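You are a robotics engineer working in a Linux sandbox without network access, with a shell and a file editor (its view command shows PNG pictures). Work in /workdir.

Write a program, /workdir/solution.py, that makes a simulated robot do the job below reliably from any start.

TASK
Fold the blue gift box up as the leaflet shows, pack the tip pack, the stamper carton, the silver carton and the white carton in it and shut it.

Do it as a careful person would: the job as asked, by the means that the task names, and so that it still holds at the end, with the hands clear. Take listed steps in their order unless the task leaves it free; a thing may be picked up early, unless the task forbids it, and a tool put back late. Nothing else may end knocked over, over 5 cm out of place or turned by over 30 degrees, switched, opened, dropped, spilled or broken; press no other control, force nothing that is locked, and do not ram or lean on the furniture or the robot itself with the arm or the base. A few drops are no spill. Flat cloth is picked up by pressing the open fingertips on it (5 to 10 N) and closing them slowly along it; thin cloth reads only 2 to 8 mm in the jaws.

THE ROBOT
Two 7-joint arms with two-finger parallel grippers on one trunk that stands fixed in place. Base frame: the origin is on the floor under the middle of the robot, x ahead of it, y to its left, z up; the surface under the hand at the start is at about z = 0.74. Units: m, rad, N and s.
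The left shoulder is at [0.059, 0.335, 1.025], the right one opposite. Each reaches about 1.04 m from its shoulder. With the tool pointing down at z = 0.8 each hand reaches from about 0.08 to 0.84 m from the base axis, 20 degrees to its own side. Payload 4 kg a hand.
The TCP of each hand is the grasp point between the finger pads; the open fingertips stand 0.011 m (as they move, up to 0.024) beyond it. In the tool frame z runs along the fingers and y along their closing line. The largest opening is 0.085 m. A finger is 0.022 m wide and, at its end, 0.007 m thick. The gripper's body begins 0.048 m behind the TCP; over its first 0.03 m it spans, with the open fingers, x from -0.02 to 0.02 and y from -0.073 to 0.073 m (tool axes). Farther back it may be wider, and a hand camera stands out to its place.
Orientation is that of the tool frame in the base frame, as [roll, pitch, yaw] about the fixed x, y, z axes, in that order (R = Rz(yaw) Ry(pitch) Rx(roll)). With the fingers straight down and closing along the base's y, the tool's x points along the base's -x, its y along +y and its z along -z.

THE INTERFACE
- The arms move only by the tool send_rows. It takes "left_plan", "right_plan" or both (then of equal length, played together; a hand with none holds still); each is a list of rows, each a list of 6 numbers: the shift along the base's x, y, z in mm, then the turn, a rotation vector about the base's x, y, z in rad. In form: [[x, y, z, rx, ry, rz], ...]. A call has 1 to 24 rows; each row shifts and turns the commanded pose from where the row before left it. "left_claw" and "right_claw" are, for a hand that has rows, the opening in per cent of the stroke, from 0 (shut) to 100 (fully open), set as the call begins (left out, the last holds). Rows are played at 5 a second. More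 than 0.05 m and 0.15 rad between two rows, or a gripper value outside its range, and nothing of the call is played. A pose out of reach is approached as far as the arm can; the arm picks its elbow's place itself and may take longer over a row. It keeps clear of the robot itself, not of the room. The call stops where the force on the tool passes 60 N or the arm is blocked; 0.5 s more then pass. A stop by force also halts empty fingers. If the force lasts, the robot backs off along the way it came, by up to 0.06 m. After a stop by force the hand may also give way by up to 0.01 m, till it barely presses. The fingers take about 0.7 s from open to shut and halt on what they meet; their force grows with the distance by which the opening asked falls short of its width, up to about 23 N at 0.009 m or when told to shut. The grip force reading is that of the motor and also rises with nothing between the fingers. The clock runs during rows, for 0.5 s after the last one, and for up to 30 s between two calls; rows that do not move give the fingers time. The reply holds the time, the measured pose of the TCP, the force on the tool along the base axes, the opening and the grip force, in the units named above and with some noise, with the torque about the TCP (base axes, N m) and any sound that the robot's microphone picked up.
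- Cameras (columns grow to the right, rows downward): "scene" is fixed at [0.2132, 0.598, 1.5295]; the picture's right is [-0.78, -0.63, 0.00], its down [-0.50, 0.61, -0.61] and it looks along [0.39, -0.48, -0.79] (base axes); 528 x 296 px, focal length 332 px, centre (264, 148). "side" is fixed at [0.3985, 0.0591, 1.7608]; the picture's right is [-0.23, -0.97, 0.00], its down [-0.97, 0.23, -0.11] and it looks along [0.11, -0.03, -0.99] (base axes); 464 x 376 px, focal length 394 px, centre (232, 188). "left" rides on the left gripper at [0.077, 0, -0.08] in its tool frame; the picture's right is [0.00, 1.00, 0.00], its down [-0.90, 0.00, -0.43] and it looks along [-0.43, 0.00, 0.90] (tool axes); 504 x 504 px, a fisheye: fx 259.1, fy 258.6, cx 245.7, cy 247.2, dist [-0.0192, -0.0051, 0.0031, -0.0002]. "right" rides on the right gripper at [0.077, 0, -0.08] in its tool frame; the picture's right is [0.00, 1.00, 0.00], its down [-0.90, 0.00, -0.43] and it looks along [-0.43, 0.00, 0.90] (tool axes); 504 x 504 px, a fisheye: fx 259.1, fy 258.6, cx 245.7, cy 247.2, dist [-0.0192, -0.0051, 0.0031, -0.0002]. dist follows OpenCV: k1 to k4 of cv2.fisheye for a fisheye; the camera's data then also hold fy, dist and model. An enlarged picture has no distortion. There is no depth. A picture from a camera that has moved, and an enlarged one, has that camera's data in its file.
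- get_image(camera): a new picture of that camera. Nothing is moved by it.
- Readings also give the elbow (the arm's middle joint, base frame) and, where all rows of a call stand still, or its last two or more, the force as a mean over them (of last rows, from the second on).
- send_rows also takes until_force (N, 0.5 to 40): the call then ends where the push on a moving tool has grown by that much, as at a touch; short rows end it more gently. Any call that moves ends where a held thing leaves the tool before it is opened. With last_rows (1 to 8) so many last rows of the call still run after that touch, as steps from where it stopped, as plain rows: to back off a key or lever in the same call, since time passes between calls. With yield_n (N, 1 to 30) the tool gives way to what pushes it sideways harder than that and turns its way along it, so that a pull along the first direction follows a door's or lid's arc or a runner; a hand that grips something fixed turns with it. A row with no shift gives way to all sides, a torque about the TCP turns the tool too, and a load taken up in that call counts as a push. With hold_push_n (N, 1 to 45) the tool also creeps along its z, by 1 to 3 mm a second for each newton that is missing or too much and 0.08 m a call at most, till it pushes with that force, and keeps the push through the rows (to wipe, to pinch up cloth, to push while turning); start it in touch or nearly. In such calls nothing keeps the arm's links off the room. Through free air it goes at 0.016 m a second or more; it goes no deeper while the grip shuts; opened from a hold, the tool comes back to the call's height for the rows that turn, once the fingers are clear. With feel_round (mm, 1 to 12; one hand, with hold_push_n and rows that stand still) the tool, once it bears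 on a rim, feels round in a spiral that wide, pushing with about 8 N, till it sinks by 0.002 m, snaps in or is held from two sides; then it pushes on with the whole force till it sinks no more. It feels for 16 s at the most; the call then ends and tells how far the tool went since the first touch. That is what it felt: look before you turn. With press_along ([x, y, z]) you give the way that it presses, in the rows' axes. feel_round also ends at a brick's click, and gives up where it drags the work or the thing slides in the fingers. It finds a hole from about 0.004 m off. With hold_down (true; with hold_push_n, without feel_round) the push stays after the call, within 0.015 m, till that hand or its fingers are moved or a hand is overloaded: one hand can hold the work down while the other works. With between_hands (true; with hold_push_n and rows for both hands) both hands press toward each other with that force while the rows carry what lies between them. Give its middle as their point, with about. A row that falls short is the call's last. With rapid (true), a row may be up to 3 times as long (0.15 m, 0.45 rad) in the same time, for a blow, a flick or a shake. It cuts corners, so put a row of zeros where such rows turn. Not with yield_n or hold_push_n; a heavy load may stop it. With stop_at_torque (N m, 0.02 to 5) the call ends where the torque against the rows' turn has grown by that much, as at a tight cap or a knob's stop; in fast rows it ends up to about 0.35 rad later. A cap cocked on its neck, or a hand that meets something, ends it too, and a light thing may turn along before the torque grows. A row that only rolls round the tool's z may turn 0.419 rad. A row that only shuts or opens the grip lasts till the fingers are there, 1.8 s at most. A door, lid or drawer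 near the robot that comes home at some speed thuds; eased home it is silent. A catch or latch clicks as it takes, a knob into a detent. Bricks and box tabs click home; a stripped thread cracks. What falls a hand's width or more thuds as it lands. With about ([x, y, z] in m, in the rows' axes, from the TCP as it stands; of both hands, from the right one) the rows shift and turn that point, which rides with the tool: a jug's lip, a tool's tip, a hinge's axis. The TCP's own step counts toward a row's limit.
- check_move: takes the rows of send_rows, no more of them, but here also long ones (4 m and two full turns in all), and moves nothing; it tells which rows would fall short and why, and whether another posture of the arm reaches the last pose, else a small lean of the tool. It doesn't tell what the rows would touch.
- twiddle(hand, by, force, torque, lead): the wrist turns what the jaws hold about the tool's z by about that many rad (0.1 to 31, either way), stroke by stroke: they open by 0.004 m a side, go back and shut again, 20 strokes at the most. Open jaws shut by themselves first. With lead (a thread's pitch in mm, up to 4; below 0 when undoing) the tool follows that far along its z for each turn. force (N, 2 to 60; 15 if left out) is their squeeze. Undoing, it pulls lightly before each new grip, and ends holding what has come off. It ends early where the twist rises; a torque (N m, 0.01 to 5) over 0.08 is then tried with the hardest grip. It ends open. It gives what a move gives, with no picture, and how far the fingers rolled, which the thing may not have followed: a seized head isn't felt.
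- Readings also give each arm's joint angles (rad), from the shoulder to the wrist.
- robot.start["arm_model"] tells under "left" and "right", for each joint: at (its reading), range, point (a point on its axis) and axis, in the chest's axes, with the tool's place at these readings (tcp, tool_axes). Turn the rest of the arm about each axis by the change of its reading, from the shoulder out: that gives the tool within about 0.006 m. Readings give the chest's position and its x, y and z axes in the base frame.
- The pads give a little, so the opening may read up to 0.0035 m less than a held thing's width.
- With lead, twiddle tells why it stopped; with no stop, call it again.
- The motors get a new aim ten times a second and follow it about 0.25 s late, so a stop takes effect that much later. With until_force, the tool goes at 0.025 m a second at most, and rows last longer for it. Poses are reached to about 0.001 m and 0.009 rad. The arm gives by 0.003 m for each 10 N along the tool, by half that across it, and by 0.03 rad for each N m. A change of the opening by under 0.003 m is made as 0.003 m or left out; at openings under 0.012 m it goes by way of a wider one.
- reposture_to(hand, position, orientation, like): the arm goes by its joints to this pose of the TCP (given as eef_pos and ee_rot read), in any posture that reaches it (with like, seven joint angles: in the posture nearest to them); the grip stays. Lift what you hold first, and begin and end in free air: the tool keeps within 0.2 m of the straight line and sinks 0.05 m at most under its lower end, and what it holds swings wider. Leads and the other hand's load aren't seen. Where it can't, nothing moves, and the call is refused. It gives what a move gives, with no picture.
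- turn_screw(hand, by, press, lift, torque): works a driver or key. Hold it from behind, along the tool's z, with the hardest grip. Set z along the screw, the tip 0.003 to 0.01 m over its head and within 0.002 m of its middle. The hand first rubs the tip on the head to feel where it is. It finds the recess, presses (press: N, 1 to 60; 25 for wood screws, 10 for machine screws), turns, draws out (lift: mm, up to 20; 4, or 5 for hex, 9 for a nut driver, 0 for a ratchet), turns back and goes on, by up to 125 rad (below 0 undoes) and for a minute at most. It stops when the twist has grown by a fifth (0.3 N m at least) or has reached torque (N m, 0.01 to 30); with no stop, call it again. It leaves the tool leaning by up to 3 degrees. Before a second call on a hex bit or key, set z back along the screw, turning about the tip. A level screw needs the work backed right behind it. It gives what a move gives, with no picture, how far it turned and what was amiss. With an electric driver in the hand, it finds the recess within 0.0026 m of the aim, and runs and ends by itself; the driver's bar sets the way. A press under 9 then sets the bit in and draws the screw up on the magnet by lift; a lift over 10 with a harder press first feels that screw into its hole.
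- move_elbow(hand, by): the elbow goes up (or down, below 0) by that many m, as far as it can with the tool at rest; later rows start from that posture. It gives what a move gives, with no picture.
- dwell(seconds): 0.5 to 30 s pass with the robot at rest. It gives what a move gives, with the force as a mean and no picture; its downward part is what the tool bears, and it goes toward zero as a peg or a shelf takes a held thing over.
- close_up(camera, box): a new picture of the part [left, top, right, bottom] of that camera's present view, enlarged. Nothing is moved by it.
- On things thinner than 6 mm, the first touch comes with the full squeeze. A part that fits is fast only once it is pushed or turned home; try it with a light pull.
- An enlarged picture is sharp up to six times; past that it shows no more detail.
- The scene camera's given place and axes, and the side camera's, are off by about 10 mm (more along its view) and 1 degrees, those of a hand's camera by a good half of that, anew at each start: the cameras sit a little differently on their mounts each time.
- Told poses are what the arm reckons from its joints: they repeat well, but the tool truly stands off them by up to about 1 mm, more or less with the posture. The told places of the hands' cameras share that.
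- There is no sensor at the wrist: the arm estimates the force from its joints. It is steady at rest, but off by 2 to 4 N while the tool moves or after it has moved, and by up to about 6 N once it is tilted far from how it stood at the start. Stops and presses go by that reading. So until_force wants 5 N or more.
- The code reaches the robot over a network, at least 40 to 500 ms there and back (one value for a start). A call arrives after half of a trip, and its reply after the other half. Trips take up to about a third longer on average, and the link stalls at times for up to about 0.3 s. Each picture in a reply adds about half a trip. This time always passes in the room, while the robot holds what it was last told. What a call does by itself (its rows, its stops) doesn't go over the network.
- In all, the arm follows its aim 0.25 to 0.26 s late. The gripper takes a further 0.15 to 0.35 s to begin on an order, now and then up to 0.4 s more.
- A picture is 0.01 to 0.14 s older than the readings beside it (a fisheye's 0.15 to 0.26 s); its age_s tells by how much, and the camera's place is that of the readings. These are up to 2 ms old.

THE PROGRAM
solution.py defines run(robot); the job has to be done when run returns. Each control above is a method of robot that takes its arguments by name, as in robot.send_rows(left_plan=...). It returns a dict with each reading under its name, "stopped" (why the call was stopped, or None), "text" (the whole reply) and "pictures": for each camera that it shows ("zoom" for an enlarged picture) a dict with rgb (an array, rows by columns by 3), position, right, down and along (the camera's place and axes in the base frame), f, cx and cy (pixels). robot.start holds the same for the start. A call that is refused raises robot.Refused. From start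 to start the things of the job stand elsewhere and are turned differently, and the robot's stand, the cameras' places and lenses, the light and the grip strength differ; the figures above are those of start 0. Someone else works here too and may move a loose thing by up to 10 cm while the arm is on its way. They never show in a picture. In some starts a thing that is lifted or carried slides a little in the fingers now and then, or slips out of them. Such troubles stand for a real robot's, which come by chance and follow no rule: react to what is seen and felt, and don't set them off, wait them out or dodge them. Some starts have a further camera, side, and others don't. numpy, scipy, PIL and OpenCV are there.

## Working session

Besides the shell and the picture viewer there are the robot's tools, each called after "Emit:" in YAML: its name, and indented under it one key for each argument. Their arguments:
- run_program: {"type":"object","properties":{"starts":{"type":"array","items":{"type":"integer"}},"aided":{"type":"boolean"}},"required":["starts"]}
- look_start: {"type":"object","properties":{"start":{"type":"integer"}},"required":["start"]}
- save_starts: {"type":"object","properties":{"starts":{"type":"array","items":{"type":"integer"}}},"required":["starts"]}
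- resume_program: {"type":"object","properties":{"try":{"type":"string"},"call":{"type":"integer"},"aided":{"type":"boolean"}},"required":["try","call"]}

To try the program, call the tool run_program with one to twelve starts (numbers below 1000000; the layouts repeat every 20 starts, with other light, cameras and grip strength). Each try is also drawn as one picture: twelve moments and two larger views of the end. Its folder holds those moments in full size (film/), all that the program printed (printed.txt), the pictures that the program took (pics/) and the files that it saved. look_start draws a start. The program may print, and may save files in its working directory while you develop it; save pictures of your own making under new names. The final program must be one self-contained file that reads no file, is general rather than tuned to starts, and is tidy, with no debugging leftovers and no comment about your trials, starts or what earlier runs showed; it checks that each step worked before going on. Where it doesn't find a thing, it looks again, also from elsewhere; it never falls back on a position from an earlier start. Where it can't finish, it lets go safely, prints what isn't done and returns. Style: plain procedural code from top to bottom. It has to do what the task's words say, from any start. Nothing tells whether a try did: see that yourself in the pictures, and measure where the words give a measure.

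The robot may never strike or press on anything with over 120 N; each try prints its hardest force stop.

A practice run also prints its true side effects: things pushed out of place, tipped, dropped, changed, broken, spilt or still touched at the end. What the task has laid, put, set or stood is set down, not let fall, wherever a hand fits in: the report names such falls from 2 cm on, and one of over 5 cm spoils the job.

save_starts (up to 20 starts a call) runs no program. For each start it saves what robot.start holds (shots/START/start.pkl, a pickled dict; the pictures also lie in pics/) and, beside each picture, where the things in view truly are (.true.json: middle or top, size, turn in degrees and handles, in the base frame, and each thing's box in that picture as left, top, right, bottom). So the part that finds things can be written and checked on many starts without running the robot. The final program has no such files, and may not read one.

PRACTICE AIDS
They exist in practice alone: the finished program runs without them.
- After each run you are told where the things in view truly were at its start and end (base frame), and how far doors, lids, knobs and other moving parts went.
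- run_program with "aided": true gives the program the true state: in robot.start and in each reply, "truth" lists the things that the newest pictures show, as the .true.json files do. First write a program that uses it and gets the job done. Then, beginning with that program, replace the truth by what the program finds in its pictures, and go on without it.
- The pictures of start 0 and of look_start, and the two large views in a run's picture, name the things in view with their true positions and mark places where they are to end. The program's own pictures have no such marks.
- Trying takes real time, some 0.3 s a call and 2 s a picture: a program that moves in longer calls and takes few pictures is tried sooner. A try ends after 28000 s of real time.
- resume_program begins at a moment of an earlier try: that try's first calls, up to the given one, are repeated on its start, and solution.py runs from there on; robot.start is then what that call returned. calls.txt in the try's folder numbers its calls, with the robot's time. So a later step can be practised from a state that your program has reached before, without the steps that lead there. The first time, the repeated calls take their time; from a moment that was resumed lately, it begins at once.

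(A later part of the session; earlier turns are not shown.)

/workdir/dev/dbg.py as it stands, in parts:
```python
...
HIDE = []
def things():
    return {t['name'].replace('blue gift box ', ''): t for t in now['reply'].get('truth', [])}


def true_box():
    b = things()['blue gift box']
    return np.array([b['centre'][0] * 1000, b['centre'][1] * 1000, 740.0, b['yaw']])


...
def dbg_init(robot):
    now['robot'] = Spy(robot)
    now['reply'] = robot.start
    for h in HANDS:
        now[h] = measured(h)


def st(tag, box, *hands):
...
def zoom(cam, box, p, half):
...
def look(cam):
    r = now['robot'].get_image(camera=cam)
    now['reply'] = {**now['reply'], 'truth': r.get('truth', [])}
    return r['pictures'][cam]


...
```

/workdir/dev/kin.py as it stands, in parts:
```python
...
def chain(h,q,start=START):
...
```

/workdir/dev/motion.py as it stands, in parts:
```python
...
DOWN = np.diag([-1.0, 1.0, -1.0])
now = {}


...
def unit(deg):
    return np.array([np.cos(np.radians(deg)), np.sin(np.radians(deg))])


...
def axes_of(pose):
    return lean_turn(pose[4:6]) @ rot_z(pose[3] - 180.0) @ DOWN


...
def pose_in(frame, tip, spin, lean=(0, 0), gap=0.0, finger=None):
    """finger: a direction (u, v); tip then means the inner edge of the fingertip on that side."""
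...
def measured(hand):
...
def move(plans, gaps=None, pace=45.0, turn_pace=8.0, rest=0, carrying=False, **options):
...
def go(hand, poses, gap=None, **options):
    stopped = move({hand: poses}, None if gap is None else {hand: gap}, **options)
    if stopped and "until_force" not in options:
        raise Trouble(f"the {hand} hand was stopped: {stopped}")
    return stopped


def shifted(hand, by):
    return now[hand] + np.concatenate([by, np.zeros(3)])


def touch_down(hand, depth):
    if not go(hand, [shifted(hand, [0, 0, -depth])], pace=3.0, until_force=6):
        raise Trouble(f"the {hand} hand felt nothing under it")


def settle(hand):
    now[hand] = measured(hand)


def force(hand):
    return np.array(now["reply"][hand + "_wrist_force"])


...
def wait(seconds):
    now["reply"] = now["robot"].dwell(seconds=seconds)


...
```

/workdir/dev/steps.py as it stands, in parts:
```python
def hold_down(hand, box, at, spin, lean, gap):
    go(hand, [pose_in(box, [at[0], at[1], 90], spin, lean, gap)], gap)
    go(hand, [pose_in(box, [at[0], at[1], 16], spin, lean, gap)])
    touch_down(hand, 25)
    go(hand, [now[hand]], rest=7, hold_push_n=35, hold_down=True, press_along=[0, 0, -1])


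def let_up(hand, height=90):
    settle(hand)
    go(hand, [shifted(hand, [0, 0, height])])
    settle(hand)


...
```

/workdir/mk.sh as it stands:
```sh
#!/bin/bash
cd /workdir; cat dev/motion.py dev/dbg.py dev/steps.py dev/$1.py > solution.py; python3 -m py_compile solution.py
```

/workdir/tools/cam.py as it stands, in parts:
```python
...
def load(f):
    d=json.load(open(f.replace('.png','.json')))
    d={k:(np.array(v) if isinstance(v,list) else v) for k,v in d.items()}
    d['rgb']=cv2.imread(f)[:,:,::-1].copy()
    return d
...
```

Emit:
resume_program:
  try: "032_start1"
  call: 134
  aided: true

```text
start 1: the program ran to its end; ended at 352 s after 35 calls; force stops 0; side effects: gift box lid is still touched; picture: runs/033_start1/film.png
truly, at the start (base frame, m): blue gift box middle [0.504, 0.174, 0.741], turned -7.0 degrees; tip pack middle [0.504, -0.108, 0.756], turned 167.0 degrees; blue gift box inside top [0.504, 0.176, 0.743], turned -7.0 degrees; stamper carton middle [0.491, -0.18, 0.76], turned 170.0 degrees; silver carton middle [0.48, -0.247, 0.759], turned 168.0 degrees; white carton middle [0.469, -0.31, 0.759], turned 169.0 degrees; blue gift box back wall middle [0.514, 0.264, 0.741], turned to -0.0 degrees (shut 90.0, open 0.0); blue gift box left side middle [0.399, 0.186, 0.741], turned to -0.0 degrees (shut 90.0, open 0.0); blue gift box left back ear middle [0.409, 0.276, 0.741], turned to 0.0 degrees (shut 90.0, open 0.0); blue gift box right side middle [0.609, 0.162, 0.741], turned to -0.0 degrees (shut 90.0, open 0.0); blue gift box right back ear middle [0.619, 0.251, 0.741], turned to 0.0 degrees (shut 90.0, open 0.0); blue gift box front wall middle [0.493, 0.084, 0.741], turned to -0.0 degrees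 (shut 90.0, open 0.0); blue gift box lid middle [0.524, 0.349, 0.741], turned to -0.0 degrees (shut 90.0, open 0.0); blue gift box wall top middle [0.49, 0.057, 0.741], turned to -0.0 degrees (shut 90.0, open 0.0); blue gift box left front ear middle [0.388, 0.094, 0.741], turned to -0.0 degrees (shut 90.0, open 0.0); blue gift box left lid wing middle [0.43, 0.363, 0.741], turned to 0.0 degrees (shut 90.0, open 0.0)
truly, at the end (base frame, m): blue gift box middle [0.511, 0.176, 0.742], turned -7.0 degrees; tip pack middle [0.504, -0.108, 0.756], turned 167.0 degrees; blue gift box inside top [0.511, 0.178, 0.743], turned -7.0 degrees; stamper carton middle [0.491, -0.18, 0.76], turned 170.0 degrees; silver carton middle [0.48, -0.247, 0.759], turned 168.0 degrees; white carton middle [0.469, -0.31, 0.759], turned 169.0 degrees; blue gift box lid middle [0.531, 0.351, 0.741], turned to 0.2 degrees (shut 90.0, open 0.0); blue gift box back wall middle [0.521, 0.266, 0.741], turned to -0.2 degrees (shut 90.0, open 0.0); blue gift box right back ear middle [0.573, 0.234, 0.766], turned to 87.2 degrees (shut 90.0, open 0.0); blue gift box left back ear middle [0.463, 0.24, 0.766], turned to 100.1 degrees (shut 90.0, open 0.0); blue gift box right lid wing middle [0.611, 0.345, 0.759], turned to 78.5 degrees (shut 90.0, open 0.0); blue gift box lid flap middle [0.538, 0.416, 0.761], turned to 79.3 degrees (shut 90.0, open 0.0); blue gift box left lid wing middle [0.448, 0.364, 0.758], turned to 67.1 degrees (shut 90.0, open 0.0); blue gift box left side middle [0.429, 0.185, 0.766], turned to 89.3 degrees (shut 90.0, open 0.0); blue gift box right side middle [0.592, 0.167, 0.766], turned to 89.3 degrees (shut 90.0, open 0.0); blue gift box inner wall middle [0.504,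 0.117, 0.766], turned to 88.9 degrees (shut 90.0, open 0.0)
truly, parts that move: blue gift box back wall turns from 90 (shut) to 0 (open) degrees: -0 at the start, -0.3 to -0 on the way, -0.2 at the end; blue gift box left side turns from 90 (shut) to 0 (open) degrees: -0 at the start, -0 to 89.5 on the way, 89.3 at the end; blue gift box left back ear turns from 90 (shut) to 0 (open) degrees: 0 at the start, 0 to 100.1 on the way, 100.1 at the end; blue gift box right side turns from 90 (shut) to 0 (open) degrees: -0 at the start, -0 to 89.5 on the way, 89.3 at the end; blue gift box right back ear turns from 90 (shut) to 0 (open) degrees: 0 at the start, 0 to 87.3 on the way, 87.2 at the end; blue gift box front wall turns from 90 (shut) to 0 (open) degrees: -0 at the start, -0 to 90.7 on the way, 89.4 at the end; blue gift box lid turns from 90 (shut) to 0 (open) degrees: -0 at the start, -0 to 0.3 on the way, 0.2 at the end; blue gift box wall top turns from 90 (shut) to 0 (open) degrees: -0 at the start, -0 to 91.2 on the way, 90.4 at the end
    left 0.09 0.47 0.50 1.88 -0.29 0.87 -0.90 [ 250.9  318.  1399.1]
    right 0.86 1.15 0.11 0.97 -0.68 0.67 -2.05 [ 314.9  -42.3 1195.1]
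296s edge l:[-97.1 191.2   2.6] e[-7.5 -0.7  0.6] F[-10.6   3.7   5.3] g34.3 |  box[1. 0. 1.] 0 t0
299s up l:[-84.  192.   28.5] e[-6.4  0.1 -0.9] F[-8.7  4.7  3.5] g33.9 | lw=41 box[3. 1. 2.] 0 t0
306s over l:[-43.7 190.6  24.5] e[-1.1 -1.3  0.9] F[-1.1  0.5  2.5] g32.9 r:[  4.7 147.1   8. ] e[ 4.8  5.8 -1.4] F[ -5.5 -10.1  34.8] g42.7 | lw=118 box[5. 2. 2.] 0 t0
308s rest | lw=67 box[5. 2. 2.] 0 t0
316s edge l:[101.2 193.7   5.9] e[11.2  1.7  3.8] F[19.7  2.8 -0.5] g35.7 | lw=67 rw=5 box[4. 3. 2.] 0 t0
318s up l:[ 84.9 193.5  35.1] e[6.9 1.4 5.7] F[11.1  3.6  5.3] g34.3 | lw=67 rw=56 box[4. 3. 2.] 0 t0
325s over l:[ 43.5 190.9  23.9] e[ 0.9 -1.   0.3] F[2.1 1.2 1.8] g32.9 r:[  2.6 148.6   8. ] e[ 2.9  7.3 -1.5] F[-6.9 -8.6 34.9] g42.7 | lw=67 rw=136 box[4. 3. 2.] 0 t0
327s rest | lw=67 rw=78 box[4. 3. 2.] 0 t0
338s edge l:[  1.3 262.2   4. ] e[ 1.2 11.6  1.9] F[ 2.6 15.7 -0.2] g35.7 | FLAP=2 lw=67 rw=78 box[5. 4. 2.] 0 t0
340s up l:[  1.3 246.2  34.7] e[1.3 7.7 5.3] F[-0.6  9.9  7.8] g34.7 | FLAP=54 lw=67 rw=78 box[5. 4. 2.] 0 t0
347s over l:[  1.3 202.8  24.2] e[ 1.4 -0.5  0.6] F[3.  3.5 1. ] g32.9 r:[  2.9 149.    7.9] e[ 3.2  7.6 -1.5] F[-6.5 -7.6 34.9] g42.3 | FLAP=138 lw=67 rw=78 box[5. 4. 2.] 0 t0
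350s rest | FLAP=79 lw=67 rw=78 box[5. 4. 2.] 0 t0
    left -0.28 0.66 -0.03 1.59 -0.13 0.96 0.46 [ 305.   406.  1358.1]
    right 0.86 1.15 0.11 0.98 -0.69 0.65 -2.05 [ 314.   -40.9 1195. ]
```

```bash
cd /workdir && tail -1 runs/033_start1/calls.txt
cat > dev/e13.py <<'EOF'


def run(robot):
    dbg_init(robot)
    HIDE.extend('LS RS lfe rfe FW WT IW'.split())
    zoom('scene', np.array([501, 171, 740, -7.0]), [0, 80, 60], 200)
    box = true_box()
    let_up('right', 90)
    go('right', [pose_in(box, [0, -54, 100], -90, (0, -30))], 0)
    go('right', [pose_in(box, [0, -54, 66], -90, (0, -30))], 0)
    touch_down('right', 20)
    go('right', [now['right']], rest=7, hold_push_n=20, hold_down=True, press_along=[0, 0, -1])
    st('hold', box, 'right')
    box = true_box()
    hinge = np.array([66.6, 1.4])

    def held(a, flap=80, reach=18):
        return pose_in(box, [0, *(hinge + 171.2 * unit(a) + reach * unit(a + flap))], 0, (0, 90 - a - flap), 0)
    go('left', [held(0, 80, 70), held(0)], 30, pace=15.0)
    go('left', [held(0)], 0, rest=4)
    go('left', [held(a) for a in range(0, 46, 5)], pace=10.0)
    wait(2)
    st('carry', box, 'left', 'right')
    go('left', [held(a) for a in range(45, 24, -5)], pace=10.0)
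    go('left', [now['left']], 30, rest=3)
    go('left', [held(25, 80, 70)])
    st('rest', box, 'left')
    a0 = things()['back wall']['now'] + things()['lid']['now']

    def behind(a, reach, lean, off=0.0):
        return pose_in(box, [0, *(hinge + reach * unit(a) + (12.5 + off) * unit(a - 90))], 90, (0, lean))
    go('left', [pose_in(box, [0, 300, 150], 90, (0, 40))], 0)
    go('left', [behind(a0, 200, 40, 25), behind(a0, 160, 40, 20)], pace=20.0)
    st('under', box, 'left')
    for lo, hi in ((a0, 50), (50, 70), (70, 90)):
        go('left', [behind(a, np.interp(a, [50, 90], [160, 120]), np.interp(a, [40, 90], [40, 15])) for a in np.linspace(lo, hi, 4)], pace=12.0)
        st(f'up{hi}', box, 'left')
    zoom('scene', box, [0, 30, 80], 150)
    wait(0.5)
EOF
./mk.sh e13
```

```text
169 352.1 s dwell
```

Emit:
resume_program:
  try: "033_start1"
  call: 169
  aided: true

```text
start 1: the program crashed; ended at 363 s after 7 calls; force stops 0; side effects: none; picture: runs/034_start1/film.png
truly, at the start (base frame, m): blue gift box middle [0.504, 0.174, 0.741], turned -7.0 degrees; tip pack middle [0.504, -0.108, 0.756], turned 167.0 degrees; blue gift box inside top [0.504, 0.176, 0.743], turned -7.0 degrees; stamper carton middle [0.491, -0.18, 0.76], turned 170.0 degrees; silver carton middle [0.48, -0.247, 0.759], turned 168.0 degrees; white carton middle [0.469, -0.31, 0.759], turned 169.0 degrees; blue gift box back wall middle [0.514, 0.264, 0.741], turned to -0.0 degrees (shut 90.0, open 0.0); blue gift box left side middle [0.399, 0.186, 0.741], turned to -0.0 degrees (shut 90.0, open 0.0); blue gift box left back ear middle [0.409, 0.276, 0.741], turned to 0.0 degrees (shut 90.0, open 0.0); blue gift box right side middle [0.609,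 0.162, 0.741], turned to -0.0 degrees (shut 90.0, open 0.0); blue gift box right back ear middle [0.619, 0.251, 0.741], turned to 0.0 degrees (shut 90.0, open 0.0); blue gift box front wall middle [0.493, 0.084, 0.741], turned to -0.0 degrees (shut 90.0, open 0.0); blue gift box lid middle [0.524, 0.349, 0.741], turned to -0.0 degrees (shut 90.0, open 0.0); blue gift box wall top middle [0.49, 0.057, 0.741], turned to -0.0 degrees (shut 90.0, open 0.0); blue gift box left front ear middle [0.388, 0.094, 0.741], turned to -0.0 degrees (shut 90.0, open 0.0); blue gift box left lid wing middle [0.43, 0.363, 0.741], turned to 0.0 degrees (shut 90.0, open 0.0)
truly, at the end (base frame, m): blue gift box middle [0.508, 0.166, 0.742], turned -7.0 degrees; tip pack middle [0.504, -0.108, 0.756], turned 167.0 degrees; blue gift box inside top [0.508, 0.167, 0.743], turned -7.0 degrees; stamper carton middle [0.491, -0.18, 0.76], turned 170.0 degrees; silver carton middle [0.48, -0.247, 0.759], turned 168.0 degrees; white carton middle [0.469, -0.31, 0.759], turned 169.0 degrees; blue gift box wall top middle [0.5, 0.103, 0.79], turned to 90.2 degrees (shut 90.0, open 0.0); blue gift box inner wall middle [0.501, 0.106, 0.766], turned to 88.9 degrees (shut 90.0, open 0.0); blue gift box front wall middle [0.5, 0.099, 0.766], turned to 89.4 degrees (shut 90.0, open 0.0); blue gift box right front ear middle [0.553, 0.097, 0.766], turned to 89.6 degrees (shut 90.0, open 0.0); blue gift box left front ear middle [0.448, 0.109, 0.766], turned to 89.6 degrees (shut 90.0, open 0.0); blue gift box lid flap middle [0.536, 0.405, 0.761], turned to 79.2 degrees (shut 90.0, open 0.0); blue gift box right side middle [0.589, 0.156, 0.766], turned to 89.3 degrees (shut 90.0, open 0.0); blue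 gift box left side middle [0.426, 0.175, 0.766], turned to 89.3 degrees (shut 90.0, open 0.0); blue gift box left back ear middle [0.46, 0.23, 0.766], turned to 100.0 degrees (shut 90.0, open 0.0); blue gift box lid middle [0.528, 0.341, 0.742], turned to 0.1 degrees (shut 90.0, open 0.0)
truly, parts that move: blue gift box back wall turns from 90 (shut) to 0 (open) degrees: -0 at the start, -0.3 to -0 on the way, -0 at the end; blue gift box left side turns from 90 (shut) to 0 (open) degrees: -0 at the start, -0 to 89.5 on the way, 89.3 at the end; blue gift box left back ear turns from 90 (shut) to 0 (open) degrees: 0 at the start, 0 to 100.1 on the way, 100 at the end; blue gift box right side turns from 90 (shut) to 0 (open) degrees: -0 at the start, -0 to 89.5 on the way, 89.3 at the end; blue gift box right back ear turns from 90 (shut) to 0 (open) degrees: 0 at the start, 0 to 87.2 on the way, 87.2 at the end; blue gift box front wall turns from 90 (shut) to 0 (open) degrees: -0 at the start, -0 to 89.4 on the way, 89.4 at the end; blue gift box lid turns from 90 (shut) to 0 (open) degrees: -0 at the start, -0 to 0.3 on the way, 0.1 at the end; blue gift box wall top turns from 90 (shut) to 0 (open) degrees: -0 at the start, -0 to 90.4 on the way, 90.2 at the end
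Traceback (most recent call last):
  File "solution.py", line 304, in run
    touch_down('right', 20)
    ~~~~~~~~~~^^^^^^^^^^^^^
  File "solution.py", line 121, in touch_down
    raise Trouble(f"the {hand} hand felt nothing under it")
<run_path>.Trouble: the right hand felt nothing under it
```

```bash
cd /workdir && cat dev/kin.py; cat > dev/e14.py <<'EOF'


def run(robot):
    import pickle
    dbg_init(robot)
    data = []
    W = np.array([0, 0, 740, 0.0])
    for hand, x, y, spin, lean in (('right', 620, 0, -90, (0, -30)), ('right', 380, -20, 0, (0, 0)), ('left', 680, 250, 90, (0, 20)), ('left', 340, 300, 0, (0, 0))):
        go(hand, [pose_in(W, [x, y, 200], spin, lean)], 0)
        go(hand, [pose_in(W, [x, y, 14], spin, lean)], rest=3)
        touch_down(hand, 25)
        p0 = now[hand].copy()
        for off in ((0, 0, 6), (0, 0, -8), (0, 0, -16), (-4, 0, -16), (-4, -4, -16), (-4, 3, -16), (0, 0, 6)):
            go(hand, [p0 + [*off, 0, 0, 0]], pace=4.0)
            wait(0.5)
            data.append(dict(hand=hand, cmd=now[hand].copy(), meas=measured(hand), F=force(hand), q=now['reply'][hand + '_joint angles'], T=now['reply'][hand + '_wrist_torque']))
        go(hand, [shifted(hand, [0, 0, 200])])
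    pickle.dump((data, robot.start['arm_model']), open('comp.pkl', 'wb'))
EOF
./mk.sh e14
```

```text
import pickle, numpy as np, sys
from scipy.spatial.transform import Rotation
exec(open('/workdir/dev/motion.py').read())
np.set_printoptions(precision=3,suppress=True,linewidth=200)
START=pickle.load(open('/workdir/shots/1/start.pkl','rb'))
def chain(h,q,start=START):
    m=start['arm_model'][h]; R=np.eye(3); t=np.zeros(3); pts=[];axs=[]
    for k,a in enumerate(q):
        p=R@np.array(m['point'][k])+t; ax=R@np.array(m['axis'][k]); ax/=np.linalg.norm(ax)
        pts.append(p);axs.append(ax)
        D=Rotation.from_rotvec(ax*(a-m['at'][k])).as_matrix()
        R=D@R; t=D@(t-p)+p
    c=np.array(start['chest position'])
    return R@np.array(m['tcp'])+t+c, R@np.array(m['tool_axes']).T, np.array(pts)+c, np.array(axs)
if __name__=='__main__':
    print(chain('right',[-0.068, 1.337, -1.724, 1.562, 1.353, 1.459, 3.063]))
    for s in range(0,20):
        d=pickle.load(open(f'/workdir/shots/{s}/start.pkl','rb'))
        print(s,d['left_eef_pos'],d['left_joint angles'],d['right_eef_pos'],d['right_joint angles'],d['chest position'],np.array(d['left_ee_rot']),np.array(d['right_ee_rot']))
```

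Emit:
run_program:
  starts: [1]

```text
start 1: the program ran to its end; ended at 124 s after 74 calls; force stops 0; side effects: none; picture: runs/035_start1/film.png
truly, at the start (base frame, m): blue gift box middle [0.504, 0.174, 0.741], turned -7.0 degrees; tip pack middle [0.504, -0.108, 0.756], turned 167.0 degrees; blue gift box inside top [0.504, 0.176, 0.743], turned -7.0 degrees; stamper carton middle [0.491, -0.18, 0.76], turned 170.0 degrees; silver carton middle [0.48, -0.247, 0.759], turned 168.0 degrees; white carton middle [0.469, -0.31, 0.759], turned 169.0 degrees; blue gift box back wall middle [0.514, 0.264, 0.741], turned to -0.0 degrees (shut 90.0, open 0.0); blue gift box left side middle [0.399, 0.186, 0.741], turned to -0.0 degrees (shut 90.0, open 0.0); blue gift box left back ear middle [0.409, 0.276, 0.741], turned to 0.0 degrees (shut 90.0, open 0.0); blue gift box right side middle [0.609, 0.162, 0.741], turned to -0.0 degrees (shut 90.0, open 0.0); blue gift box right back ear middle [0.619, 0.251, 0.741], turned to 0.0 degrees (shut 90.0, open 0.0); blue gift box front wall middle [0.493, 0.084, 0.741], turned to -0.0 degrees (shut 90.0, open 0.0); blue gift box lid middle [0.524, 0.349, 0.741], turned to -0.0 degrees (shut 90.0, open 0.0); blue gift box wall top middle [0.49, 0.057, 0.741], turned to -0.0 degrees (shut 90.0, open 0.0); blue gift box left front ear middle [0.388, 0.094, 0.741], turned to -0.0 degrees (shut 90.0, open 0.0); blue gift box left lid wing middle [0.43, 0.363, 0.741], turned to 0.0 degrees (shut 90.0, open 0.0)
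truly, at the end (base frame, m): blue gift box middle [0.504, 0.174, 0.741], turned -7.0 degrees; tip pack middle [0.504, -0.108, 0.756], turned 167.0 degrees; blue gift box inside top [0.504, 0.176, 0.743], turned -7.0 degrees; stamper carton middle [0.491, -0.18, 0.76], turned 170.0 degrees; silver carton middle [0.48, -0.247, 0.759], turned 168.0 degrees; white carton middle [0.469, -0.31, 0.759], turned 169.0 degrees; blue gift box left back ear middle [0.409, 0.276, 0.741], turned to 0.0 degrees (shut 90.0, open 0.0); blue gift box left lid wing middle [0.43, 0.363, 0.741], turned to 0.0 degrees (shut 90.0, open 0.0); blue gift box left front ear middle [0.388, 0.094, 0.741], turned to -0.0 degrees (shut 90.0, open 0.0); blue gift box inner wall middle [0.487, 0.03, 0.741], turned to 0.0 degrees (shut 90.0, open 0.0); blue gift box left side middle [0.399, 0.186, 0.741], turned to -0.0 degrees (shut 90.0, open 0.0); blue gift box wall top middle [0.49, 0.057, 0.741], turned to -0.0 degrees (shut 90.0, open 0.0); blue gift box front wall middle [0.493, 0.084, 0.741], turned to -0.0 degrees (shut 90.0, open 0.0); blue gift box back wall middle [0.514, 0.264, 0.741], turned to -0.0 degrees (shut 90.0, open 0.0); blue gift box lid middle [0.524, 0.349, 0.741], turned to -0.0 degrees (shut 90.0, open 0.0); cream parts board middle [0.486, -0.212, 0.744], turned 170.0 degrees
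truly, parts that move: blue gift box back wall turns from 90 (shut) to 0 (open) degrees: -0 at the start, -0 to -0 on the way, -0 at the end; blue gift box left side turns from 90 (shut) to 0 (open) degrees: -0 at the start, -0 to -0 on the way, -0 at the end; blue gift box left back ear turns from 90 (shut) to 0 (open) degrees: 0 at the start, 0 to 0 on the way, 0 at the end; blue gift box right side turns from 90 (shut) to 0 (open) degrees: -0 at the start, -0 to -0 on the way, -0 at the end; blue gift box right back ear turns from 90 (shut) to 0 (open) degrees: 0 at the start, 0 to 0 on the way, 0 at the end; blue gift box front wall turns from 90 (shut) to 0 (open) degrees: -0 at the start, -0 to -0 on the way, -0 at the end; blue gift box lid turns from 90 (shut) to 0 (open) degrees: -0 at the start, -0 to -0 on the way, -0 at the end; blue gift box wall top turns from 90 (shut) to 0 (open) degrees: -0 at the start, -0 to -0 on the way, -0 at the end
```

```bash
cd /workdir && cat > tools/fitc.py <<'EOF'
exec(open('/workdir/dev/kin.py').read().split("if __name__")[0])
from scipy.optimize import nnls
data,_=pickle.load(open('/workdir/runs/035_start1/comp.pkl','rb'))
A=[];b=[];rows=[]
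for g in range(4):
    D=data[7*g:7*g+7]; F0=(D[0]['F']+D[6]['F'])/2; e0=((D[0]['meas']-D[0]['cmd'])+(D[6]['meas']-D[6]['cmd']))[:3]/2
    print('F0',D[0]['F'],D[6]['F'],'e0',(D[0]['meas']-D[0]['cmd'])[:3],(D[6]['meas']-D[6]['cmd'])[:3])
    for d in D[1:6]:
        p,R,pts,axs=chain(d['hand'],d['q']); p=p+R[:,2]*0.024
        J=np.cross(axs,p-pts).T
        F=d['F']-F0; e=(d['meas'][:3]+axes_of(d['meas'])[:,2]*24-d['cmd'][:3]-axes_of(d['cmd'])[:,2]*24)-e0
        M=J*(J.T@F)*1000
        A.append(M);b.append(e);rows.append((F,e,M,J))
A=np.vstack(A);b=np.concatenate(b)
for name,G in (('7',np.eye(7)),('2',np.array([[1,1,1,1,0,0,0],[0,0,0,0,1,1,1]]).T)):
    c,r=nnls(A@G,b);print(name,1/(c+1e-9),r/np.sqrt(len(b)))
for F,e,M,J in rows: print(F.round(1),e.round(1),(M@G@c).round(1), (J@np.diag(G@c)@J.T@[0,0,35e3]).round(1))
EOF
python3 tools/fitc.py
```

```text
F0 [ 0.3  0.  -0.9] [ 0.5 -0.3 -0.9] e0 [ 1.2    1.219 -0.5  ] [ 1.1    0.819 -0.4  ]
F0 [-0.2 -1.2 -1. ] [-1.1 -0.5 -1.1] e0 [ 1.2  0.5 -0.2] [ 1.3  1.  -0.1]
F0 [ 2.8 -0.6 -1.3] [2.2 0.6 1.2] e0 [-1.9   -0.622 -0.4  ] [-1.7   -0.222 -0.3  ]
F0 [ 0.6 -1.   0.7] [ 0.  -0.6 -0.7] e0 [-1.7 -0.3  0.2] [-1.4 -0.8  0.6]
7 [3.452e+02 4.738e+02 1.000e+09 1.000e+09 1.000e+09 1.936e+02 3.910e-05] 2.917181499768011
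2 [617.229 282.831] 3.927191685861553
[-5.1 -3.1 12.3] [0.1 0.5 8.3] [0.4 3.  7.4] [14.3 12.7 30.1]
[-9.5 -6.2 24.1] [ 0.1  0.5 16.2] [ 1.4  5.3 14.6] [14.3 12.7 30.2]
[-3.  -4.1 21.5] [ 4.   0.5 16.2] [ 7.1  4.2 15.8] [14.4 12.6 30.1]
[-1.1  1.3 20.1] [ 4.1  4.5 16.3] [ 6.4  9.3 17.3] [14.3 12.6 30.1]
[-4.4 -7.6 22.7] [ 4.1 -2.5 16.2] [ 7.4  1.1 14.9] [14.4 12.6 30.1]
[-3.4 -3.6 17.4] [0.4 0.2 8. ] [0.8 0.5 4.6] [ 9.1  9.1 12.9]
[-6.6 -7.2 34.2] [ 0.4  0.2 16. ] [1.6 1.1 9.1] [ 9.1  9.2 13. ]
[-0.5 -6.8 32.4] [ 4.3  0.2 16. ] [ 7.1  1.6 10. ] [ 9.1  9.2 12.9]
[-0.4 -1.2 30.8] [ 4.4  4.2 16. ] [ 7.6  7.  11. ] [ 9.2  9.3 12.9]
[ -0.5 -10.6  34. ] [ 4.4 -2.8 16. ] [ 7.2 -1.7  9.7] [ 9.1  9.1 13. ]
[-5.7  0.7 12.8] [ 0.4 -0.2  8.2] [ 0.9 -2.   7.1] [15.6 -6.1 26.7]
[-10.8   1.5  24.8] [ 0.4 -0.2 16.1] [ 2.  -3.6 13.9] [15.6 -6.1 26.7]
[-3.3  1.5 23. ] [ 4.3 -0.2 16.3] [ 7.7 -2.3 15.9] [15.7 -6.  26.7]
[-4.1  5.7 23.4] [ 4.3  3.8 16.1] [ 7.8  3.5 15. ] [15.8 -6.  26.7]
[-2.6 -1.7 22.4] [ 4.3 -3.2 16.3] [ 7.6 -6.6 16.2] [15.7 -6.1 26.7]
[-1.4 -0.1 22.7] [ 0.3 -0.   7.6] [ 2.6 -0.6  2.7] [ 6.6 -0.9  4.6]
[-3.8  1.3 44.8] [ 0.3 -0.  15.6] [ 3.8 -0.6  5.2] [ 6.5 -0.9  4.6]
[ 2.5  1.9 43.5] [ 4.4 -0.1 15.6] [11.2 -0.4  6.2] [ 6.7 -0.9  4.7]
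[ 2.1 11.6 44.2] [ 4.4  3.9 15.6] [10.8  3.3  6. ] [ 6.7 -0.9  4.7]
[ 1.6 -5.5 43.3] [ 4.4 -3.1 15.6] [10.2 -3.2  6.2] [ 6.7 -0.8  4.7]
```

```bash
cd /workdir && python3 - <<'EOF'
s=open('tools/fitc.py').read()
s=s.replace("M=J*(J.T@F)*1000","z=R[:,2]; Cs=[np.outer(J[:,k],J[:,k])*1000 for k in range(7)]+[np.outer(z,z),np.eye(3)-np.outer(z,z),np.diag([0,0,1.])]; M=np.array([C@F for C in Cs]).T; J=np.array(Cs)")
s=s[:s.index("for name,G")]+'''
E=np.eye(10)
for name,G in (('all',E),('2+3',np.array([E[:4].sum(0),E[4:7].sum(0),E[7],E[8],E[9]]).T),('2+tool',np.array([E[:4].sum(0),E[4:7].sum(0),E[7],E[8]]).T),('2+z',np.array([E[:4].sum(0),E[4:7].sum(0),E[9]]).T)):
    c,r=nnls(A@G,b);print(name,c*1000,r/np.sqrt(len(b)))
    print([ (np.tensordot(G@c,rows[k][3],1)@[0,0,35]).round(1) for k in (1,6,11,16)])
'''
open('tools/fitc.py','w').write(s)
EOF
python3 tools/fitc.py | tail -8
```

```text
all [       1.44         1.136        0.           0.272        2.73         0.323 27281538.205      271.808      276.676        0.   ] 0.5167058615989962
[array([ 7.9,  5.6, 28. ]), array([ 4.5,  4.1, 17.8]), array([ 9. , -3.1, 26.4]), array([ 3.5, -0.5, 12.6])]
2+3 [  0.958   0.911 248.029 207.94   48.99 ] 0.6982036008871179
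[array([ 8.7,  5.8, 27.2]), array([ 5.4,  5.4, 18.1]), array([ 9.3, -1.9, 25.6]), array([ 3.9, -0.5, 13.1])]
2+tool [  0.979   1.042 292.678 217.371] 0.7109354406354543
[array([ 8.9,  5.5, 27.2]), array([ 5.5,  5.5, 18.1]), array([ 9.5, -1.7, 25.6]), array([ 3.9, -0.5, 13. ])]
2+z [  0.906   1.821 303.1  ] 1.038674635734798
[array([ 8. ,  7. , 27.4]), array([ 5.1,  5.1, 17.9]), array([ 8.7, -3.2, 25.5]), array([ 3.6, -0.5, 13.2])]
```

```bash
cd /workdir
python3 - <<'EOF'
s=open('dev/motion.py').read()
s=s.replace('''def settle(hand):''','''def bear(hand, newtons):
    """Add to the push on what is under the tool; the arm's give is allowed for, so nothing is dragged."""
    out = (now[hand][:2] - SHOULDERS[hand]) / 1000
    give = 0.27 + 1.17 * out @ out
    go(hand, [shifted(hand, -newtons * give * np.append(0.38 * out / np.linalg.norm(out), 1.0))], pace=5.0)


def settle(hand):''')
s=s.replace('now = {}\n','SHOULDERS = {"left": (59.0, 335.0), "right": (59.0, -335.0)}\nnow = {}\n')
open('dev/motion.py','w').write(s)
s=open('dev/steps.py').read()
s=s.replace('''    go(hand, [now[hand]], rest=7, hold_push_n=35, hold_down=True, press_along=[0, 0, -1])
''','''    bear(hand, 28)
''')
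s=s.replace('''def let_up(hand, height=90):
    settle(hand)
''','''def let_up(hand, height=90, newtons=28):
    bear(hand, -newtons)
''')
open('dev/steps.py','w').write(s)
s=open('dev/e13.py').read()
s=s.replace("let_up('right', 90)","go('right', [shifted('right', [0, 0, 100])]); settle('right'); box = true_box()")
s=s.replace("go('right', [now['right']], rest=7, hold_push_n=20, hold_down=True, press_along=[0, 0, -1])","bear('right', 14)")
open('dev/e13.py','w').write(s)
EOF
./mk.sh e13
```

```text
(no output)
```

Emit:
resume_program:
  try: "033_start1"
  call: 169
  aided: true

```text
start 1: the program crashed; ended at 382 s after 15 calls; force stops 0; side effects: gift box roll is still touched; picture: runs/036_start1/film.png
truly, at the start (base frame, m): blue gift box middle [0.504, 0.174, 0.741], turned -7.0 degrees; tip pack middle [0.504, -0.108, 0.756], turned 167.0 degrees; blue gift box inside top [0.504, 0.176, 0.743], turned -7.0 degrees; stamper carton middle [0.491, -0.18, 0.76], turned 170.0 degrees; silver carton middle [0.48, -0.247, 0.759], turned 168.0 degrees; white carton middle [0.469, -0.31, 0.759], turned 169.0 degrees; blue gift box back wall middle [0.514, 0.264, 0.741], turned to -0.0 degrees (shut 90.0, open 0.0); blue gift box left side middle [0.399, 0.186, 0.741], turned to -0.0 degrees (shut 90.0, open 0.0); blue gift box left back ear middle [0.409, 0.276, 0.741], turned to 0.0 degrees (shut 90.0, open 0.0); blue gift box right side middle [0.609, 0.162, 0.741], turned to -0.0 degrees (shut 90.0, open 0.0); blue gift box right back ear middle [0.619, 0.251, 0.741], turned to 0.0 degrees (shut 90.0, open 0.0); blue gift box front wall middle [0.493, 0.084, 0.741], turned to -0.0 degrees (shut 90.0, open 0.0); blue gift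 box lid middle [0.524, 0.349, 0.741], turned to -0.0 degrees (shut 90.0, open 0.0); blue gift box wall top middle [0.49, 0.057, 0.741], turned to -0.0 degrees (shut 90.0, open 0.0); blue gift box left front ear middle [0.388, 0.094, 0.741], turned to -0.0 degrees (shut 90.0, open 0.0); blue gift box left lid wing middle [0.43, 0.363, 0.741], turned to 0.0 degrees (shut 90.0, open 0.0)
truly, at the end (base frame, m): blue gift box middle [0.507, 0.171, 0.741], turned -6.0 degrees; tip pack middle [0.504, -0.108, 0.756], turned 167.0 degrees; blue gift box inside top [0.507, 0.172, 0.743], turned -6.0 degrees; stamper carton middle [0.491, -0.18, 0.76], turned 170.0 degrees; silver carton middle [0.48, -0.247, 0.759], turned 168.0 degrees; white carton middle [0.469, -0.31, 0.759], turned 169.0 degrees; blue gift box wall top middle [0.5, 0.107, 0.79], turned to 90.2 degrees (shut 90.0, open 0.0); blue gift box front wall middle [0.5, 0.104, 0.766], turned to 89.4 degrees (shut 90.0, open 0.0); blue gift box inner wall middle [0.501, 0.111, 0.766], turned to 88.9 degrees (shut 90.0, open 0.0); blue gift box right front ear middle [0.553, 0.102, 0.766], turned to 89.6 degrees (shut 90.0, open 0.0); blue gift box right side middle [0.589, 0.162, 0.766], turned to 89.3 degrees (shut 90.0, open 0.0); blue gift box left side middle [0.426, 0.179, 0.766], turned to 89.3 degrees (shut 90.0, open 0.0); blue gift box lid flap middle [0.533, 0.404, 0.791], turned to 79.4 degrees (shut 90.0, open 0.0); blue gift box left back ear middle [0.459, 0.235, 0.766], turned to 100.0 degrees (shut 90.0, open 0.0); blue gift box lid middle [0.526, 0.344, 0.761], turned to -0.5 degrees (shut 90.0, open 0.0); blue gift box right back ear middle [0.569, 0.229, 0.766], turned to 87.2 degrees (shut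 90.0, open 0.0)
truly, parts that move: blue gift box back wall turns from 90 (shut) to 0 (open) degrees: -0 at the start, -0.2 to -0 on the way, -0 at the end; blue gift box left side turns from 90 (shut) to 0 (open) degrees: -0 at the start, -0 to 89.3 on the way, 89.3 at the end; blue gift box left back ear turns from 90 (shut) to 0 (open) degrees: 0 at the start, 0 to 100.1 on the way, 100 at the end; blue gift box right side turns from 90 (shut) to 0 (open) degrees: -0 at the start, -0 to 89.3 on the way, 89.3 at the end; blue gift box right back ear turns from 90 (shut) to 0 (open) degrees: 0 at the start, 0 to 87.2 on the way, 87.2 at the end; blue gift box front wall turns from 90 (shut) to 0 (open) degrees: -0 at the start, -0 to 90.2 on the way, 89.4 at the end; blue gift box lid turns from 90 (shut) to 0 (open) degrees: -0 at the start, -0.5 to 14.4 on the way, -0.5 at the end; blue gift box wall top turns from 90 (shut) to 0 (open) degrees: -0 at the start, -0 to 90.2 on the way, 90.2 at the end
364s hold r:[  0.4 -53.5  56.1] e[2.6 3.3 9.6] F[-2.5  1.  12. ] g0.0 | lbe=100 FLAP=79 lw=67 rw=78 box[0. 0. 2.] 0 t0
376s carry l:[ -0.4 177.  137.8] e[-0.4 -0.4  0.7] F[ 2.   0.7 -1.9] g3.2 r:[  1.1 -54.6  56.3] e[3.3 2.2 9.8] F[-2.8 -0.6 12.1] g0.0 | lbe=100 LID=14 FLAP=77 lw=67 rw=78 box[0. 0. 3.] 0 t1
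381s rest l:[ -0.1 203.2 142.7] e[-0.1 -0.3  0.8] F[ 2.2 -0.7 -1.4] g30.1 | lbe=100 rbe=87 FLAP=79 rw=78 box[0. 0. 2.] 0 t0
Traceback (most recent call last):
  File "solution.py", line 329, in run
    a0 = things()['back wall']['now'] + things()['lid']['now']
         ~~~~~~~~^^^^^^^^^^^^^
KeyError: 'back wall'
```

```bash
cd /workdir && ls runs | tail -3 && python3 - <<'EOF'
s=open('dev/e13.py').read()
s=s.replace("""    go('left', [held(a) for a in range(0, 46, 5)], pace=10.0)
    wait(2)""","""    go('left', [held(a, min(80, 122 - a)) for a in range(0, 71, 5)], pace=10.0)
    wait(3)""")
s=s.replace("for a in range(45, 24, -5)], pace","for a in range(70, 34, -5)], pace").replace("[held(a) for a in range(70","[held(a, min(80, 122 - a)) for a in range(70")
s=s.replace("held(25, 80, 70)","held(35, 80, 70)")
s=s.replace("a0 = things()['back wall']['now'] + things()['lid']['now']","look('side'); a0 = np.degrees(np.arcsin((things()['lid']['centre'][2] * 1000 - 741.4) / 109.6)); print('a0', a0)")
s=s.replace("bear('right', 14)","bear('right', 18)")
open('dev/e13.py','w').write(s)
EOF
./mk.sh e13; sed -n 14,40p dev/e13.py
```

```text
034_start1
035_start1
036_start1
    box = true_box()
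    hinge = np.array([66.6, 1.4])

    def held(a, flap=80, reach=18):
        return pose_in(box, [0, *(hinge + 171.2 * unit(a) + reach * unit(a + flap))], 0, (0, 90 - a - flap), 0)
    go('left', [held(0, 80, 70), held(0)], 30, pace=15.0)
    go('left', [held(0)], 0, rest=4)
    go('left', [held(a, min(80, 122 - a)) for a in range(0, 71, 5)], pace=10.0)
    wait(3)
    st('carry', box, 'left', 'right')
    go('left', [held(a, min(80, 122 - a)) for a in range(70, 34, -5)], pace=10.0)
    go('left', [now['left']], 30, rest=3)
    go('left', [held(35, 80, 70)])
    st('rest', box, 'left')
    look('side'); a0 = np.degrees(np.arcsin((things()['lid']['centre'][2] * 1000 - 741.4) / 109.6)); print('a0', a0)

    def behind(a, reach, lean, off=0.0):
        return pose_in(box, [0, *(hinge + reach * unit(a) + (12.5 + off) * unit(a - 90))], 90, (0, lean))
    go('left', [pose_in(box, [0, 300, 150], 90, (0, 40))], 0)
    go('left', [behind(a0, 200, 40, 25), behind(a0, 160, 40, 20)], pace=20.0)
    st('under', box, 'left')
    for lo, hi in ((a0, 50), (50, 70), (70, 90)):
        go('left', [behind(a, np.interp(a, [50, 90], [160, 120]), np.interp(a, [40, 90], [40, 15])) for a in np.linspace(lo, hi, 4)], pace=12.0)
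        st(f'up{hi}', box, 'left')
    zoom('scene', box, [0, 30, 80], 150)
    wait(0.5)
```

Emit:
resume_program:
  try: "033_start1"
  call: 169
  aided: true

```text
start 1: the program ran to its end; ended at 398 s after 23 calls; force stops 0; side effects: gift box roll is still touched; gift box lid is still touched; picture: runs/037_start1/film.png
truly, at the start (base frame, m): blue gift box middle [0.504, 0.174, 0.741], turned -7.0 degrees; tip pack middle [0.504, -0.108, 0.756], turned 167.0 degrees; blue gift box inside top [0.504, 0.176, 0.743], turned -7.0 degrees; stamper carton middle [0.491, -0.18, 0.76], turned 170.0 degrees; silver carton middle [0.48, -0.247, 0.759], turned 168.0 degrees; white carton middle [0.469, -0.31, 0.759], turned 169.0 degrees; blue gift box back wall middle [0.514, 0.264, 0.741], turned to -0.0 degrees (shut 90.0, open 0.0); blue gift box left side middle [0.399, 0.186, 0.741], turned to -0.0 degrees (shut 90.0, open 0.0); blue gift box left back ear middle [0.409, 0.276, 0.741], turned to 0.0 degrees (shut 90.0, open 0.0); blue gift box right side middle [0.609, 0.162, 0.741], turned to -0.0 degrees (shut 90.0, open 0.0); blue gift box right back ear middle [0.619, 0.251, 0.741], turned to 0.0 degrees (shut 90.0, open 0.0); blue gift box front wall middle [0.493, 0.084, 0.741], turned to -0.0 degrees (shut 90.0, open 0.0); blue gift box lid middle [0.524, 0.349, 0.741], turned to -0.0 degrees (shut 90.0, open 0.0); blue gift box wall top middle [0.49, 0.057, 0.741], turned to -0.0 degrees (shut 90.0, open 0.0); blue gift box left front ear middle [0.388, 0.094, 0.741], turned to -0.0 degrees (shut 90.0, open 0.0); blue gift box left lid wing middle [0.43, 0.363, 0.741], turned to 0.0 degrees (shut 90.0, open 0.0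)
truly, at the end (base frame, m): blue gift box middle [0.508, 0.172, 0.742], turned -7.0 degrees; tip pack middle [0.504, -0.108, 0.756], turned 167.0 degrees; blue gift box inside top [0.508, 0.173, 0.744], turned -7.0 degrees; stamper carton middle [0.491, -0.18, 0.76], turned 170.0 degrees; silver carton middle [0.48, -0.247, 0.759], turned 168.0 degrees; white carton middle [0.469, -0.31, 0.759], turned 169.0 degrees; blue gift box wall top middle [0.5, 0.108, 0.789], turned to 90.2 degrees (shut 90.0, open 0.0); blue gift box lid middle [0.515, 0.239, 0.852], turned to 7.2 degrees (shut 90.0, open 0.0); blue gift box front wall middle [0.5, 0.105, 0.766], turned to 89.4 degrees (shut 90.0, open 0.0); blue gift box inner wall middle [0.501, 0.112, 0.766], turned to 88.9 degrees (shut 90.0, open 0.0); blue gift box lid flap middle [0.513, 0.217, 0.916], turned to 79.4 degrees (shut 90.0, open 0.0); blue gift box right front ear middle [0.553, 0.103, 0.766], turned to 89.6 degrees (shut 90.0, open 0.0); blue gift box right lid wing middle [0.594, 0.212, 0.854], turned to 78.4 degrees (shut 90.0, open 0.0); blue gift box left lid wing middle [0.43, 0.232, 0.854], turned to 67.0 degrees (shut 90.0, open 0.0); blue gift box right side middle [0.589, 0.162, 0.766], turned to 89.3 degrees (shut 90.0, open 0.0); blue gift box left side middle [0.426, 0.181, 0.766], turned to 89.3 degrees (shut 90.0, open 0.0)
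truly, parts that move: blue gift box back wall turns from 90 (shut) to 0 (open) degrees: -0 at the start, -0.2 to 26.6 on the way, 26.6 at the end; blue gift box left side turns from 90 (shut) to 0 (open) degrees: -0 at the start, -0 to 89.3 on the way, 89.3 at the end; blue gift box left back ear turns from 90 (shut) to 0 (open) degrees: 0 at the start, 0 to 100.1 on the way, 100 at the end; blue gift box right side turns from 90 (shut) to 0 (open) degrees: -0 at the start, -0 to 89.3 on the way, 89.3 at the end; blue gift box right back ear turns from 90 (shut) to 0 (open) degrees: 0 at the start, 0 to 87.4 on the way, 87.4 at the end; blue gift box front wall turns from 90 (shut) to 0 (open) degrees: -0 at the start, -0 to 90 on the way, 89.4 at the end; blue gift box lid turns from 90 (shut) to 0 (open) degrees: -0 at the start, -0 to 12.2 on the way, 7.2 at the end; blue gift box wall top turns from 90 (shut) to 0 (open) degrees: -0 at the start, -0 to 90.2 on the way, 90.2 at the end
362s hold r:[  1.1 -53.9  56.1] e[ 3.9  3.5 12.4] F[-1.   1.2 16.3] g0.0 | lbe=100 FLAP=79 lw=67 rw=78 box[0. 0. 2.] 0 t0
376s carry l:[ -0.1 115.5 177.8] e[-0.  -0.2  0.4] F[ 2.2 -1.   0.5] g3.2 r:[  0.7 -54.3  56.1] e[ 3.5  3.2 12.4] F[-1.9 -0.4 17. ] g0.0 | lbe=100 LID=11 FLAP=50 lw=67 rw=78 box[-1. -0.  2.] 1 t1
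383s rest l:[  0.4 176.6 164.2] e[ 0.4 -0.4  0.7] F[ 0.9 -1.9 -2.1] g30.1 | lbe=100 FLAP=80 lw=67 rw=78 box[0. 0. 2.] 0 t0
a0 27.49549263486453
389s under l:[ -0.4 222.5  46.5] e[-0.4 -1.1  0. ] F[ 3.3 -1.1 -0.1] g0.0 | FLAP=80 lw=67 rw=78 box[0. 0. 2.] 0 t0
392s up50 l:[  0.3 178.6 116.1] e[ 0.2 -0.5  0.2] F[ 3.   0.3 -1.1] g0.0 | LID=4 FLAP=80 lw=67 rw=78 box[0. 0. 3.] 0 t1
393s up70 l:[ -0.5 126.6 128.7] e[-0.5  0.5 -0.1] F[ 1.8  1.  -0.9] g0.0 | LID=7 FLAP=79 lw=67 rw=78 box[0. 0. 3.] 0 t2
396s up90 l:[  0.5  78.  120.7] e[ 0.4 -1.  -0.7] F[0.8 0.3 0.6] g0.0 | LID=7 FLAP=79 lw=67 rw=78 box[0. 0. 2.] 0 t1
```

```bash
cd /workdir && tail -1 runs/037_start1/calls.txt; cat > dev/e15.py <<'EOF'


def run(robot):
    dbg_init(robot)
    HIDE.extend('LS RS lfe rfe FW WT IW'.split())
    now['right'][:3] -= [4.3, 2.6, 12.4]
    zoom('scene', np.array([501, 171, 740, -7.0]), [0, 30, 70], 160)
    box = true_box()
    hinge = np.array([66.6, 49.3])

    def on_lid(a, reach=72, lean=15, into=0.0):
        return pose_in(box, [0, *(hinge + reach * unit(90 + a) + (1.4 - into + 11 * abs(np.cos(np.radians(a + lean)))) * unit(a))], 90, (0, lean))

    def tuck(v, z):
        return pose_in(box, [0, v - 9.5, z - 5.5], -90, (0, -30))
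    for lo, hi in ((5, 25), (25, 45)):
        go('left', [on_lid(a) for a in np.linspace(lo, hi, 4)], pace=8.0)
        st(f'L{hi}', box, 'left')
    bear('right', -18)
    go('right', [shifted('right', [0, 0, 8]), tuck(-90, 72)], pace=10.0)
    st('free', box, 'left')
    go('left', [on_lid(a) for a in np.linspace(45, 65, 4)], pace=6.0)
    st('L65', box, 'left')
    zoom('scene', box, [0, -20, 60], 110)
    go('right', [tuck(-53, 75)], pace=5.0)
    st('tuck', box, 'left', 'right')
    move({'left': [on_lid(76)], 'right': [tuck(-54, 66)]}, pace=3.0)
    st('L76', box, 'left', 'right')
    zoom('scene', box, [0, -20, 60], 110)
    go('right', [tuck(-90, 80)], pace=10.0)
    st('off', box, 'left')
    go('left', [on_lid(90)], pace=3.0)
    st('L90', box, 'left')
    go('left', [on_lid(90, into=8)], pace=3.0)
    wait(4)
    st('press', box, 'left')
    go('left', [on_lid(90, into=-60)], pace=6.0)
    st('up', box, 'left')
    wait(10)
    st('rest', box, 'left')
    zoom('scene', box, [0, 0, 40], 110)
    st('rest', box)
EOF
./mk.sh e15
```

```text
192 398.0 s dwell
```

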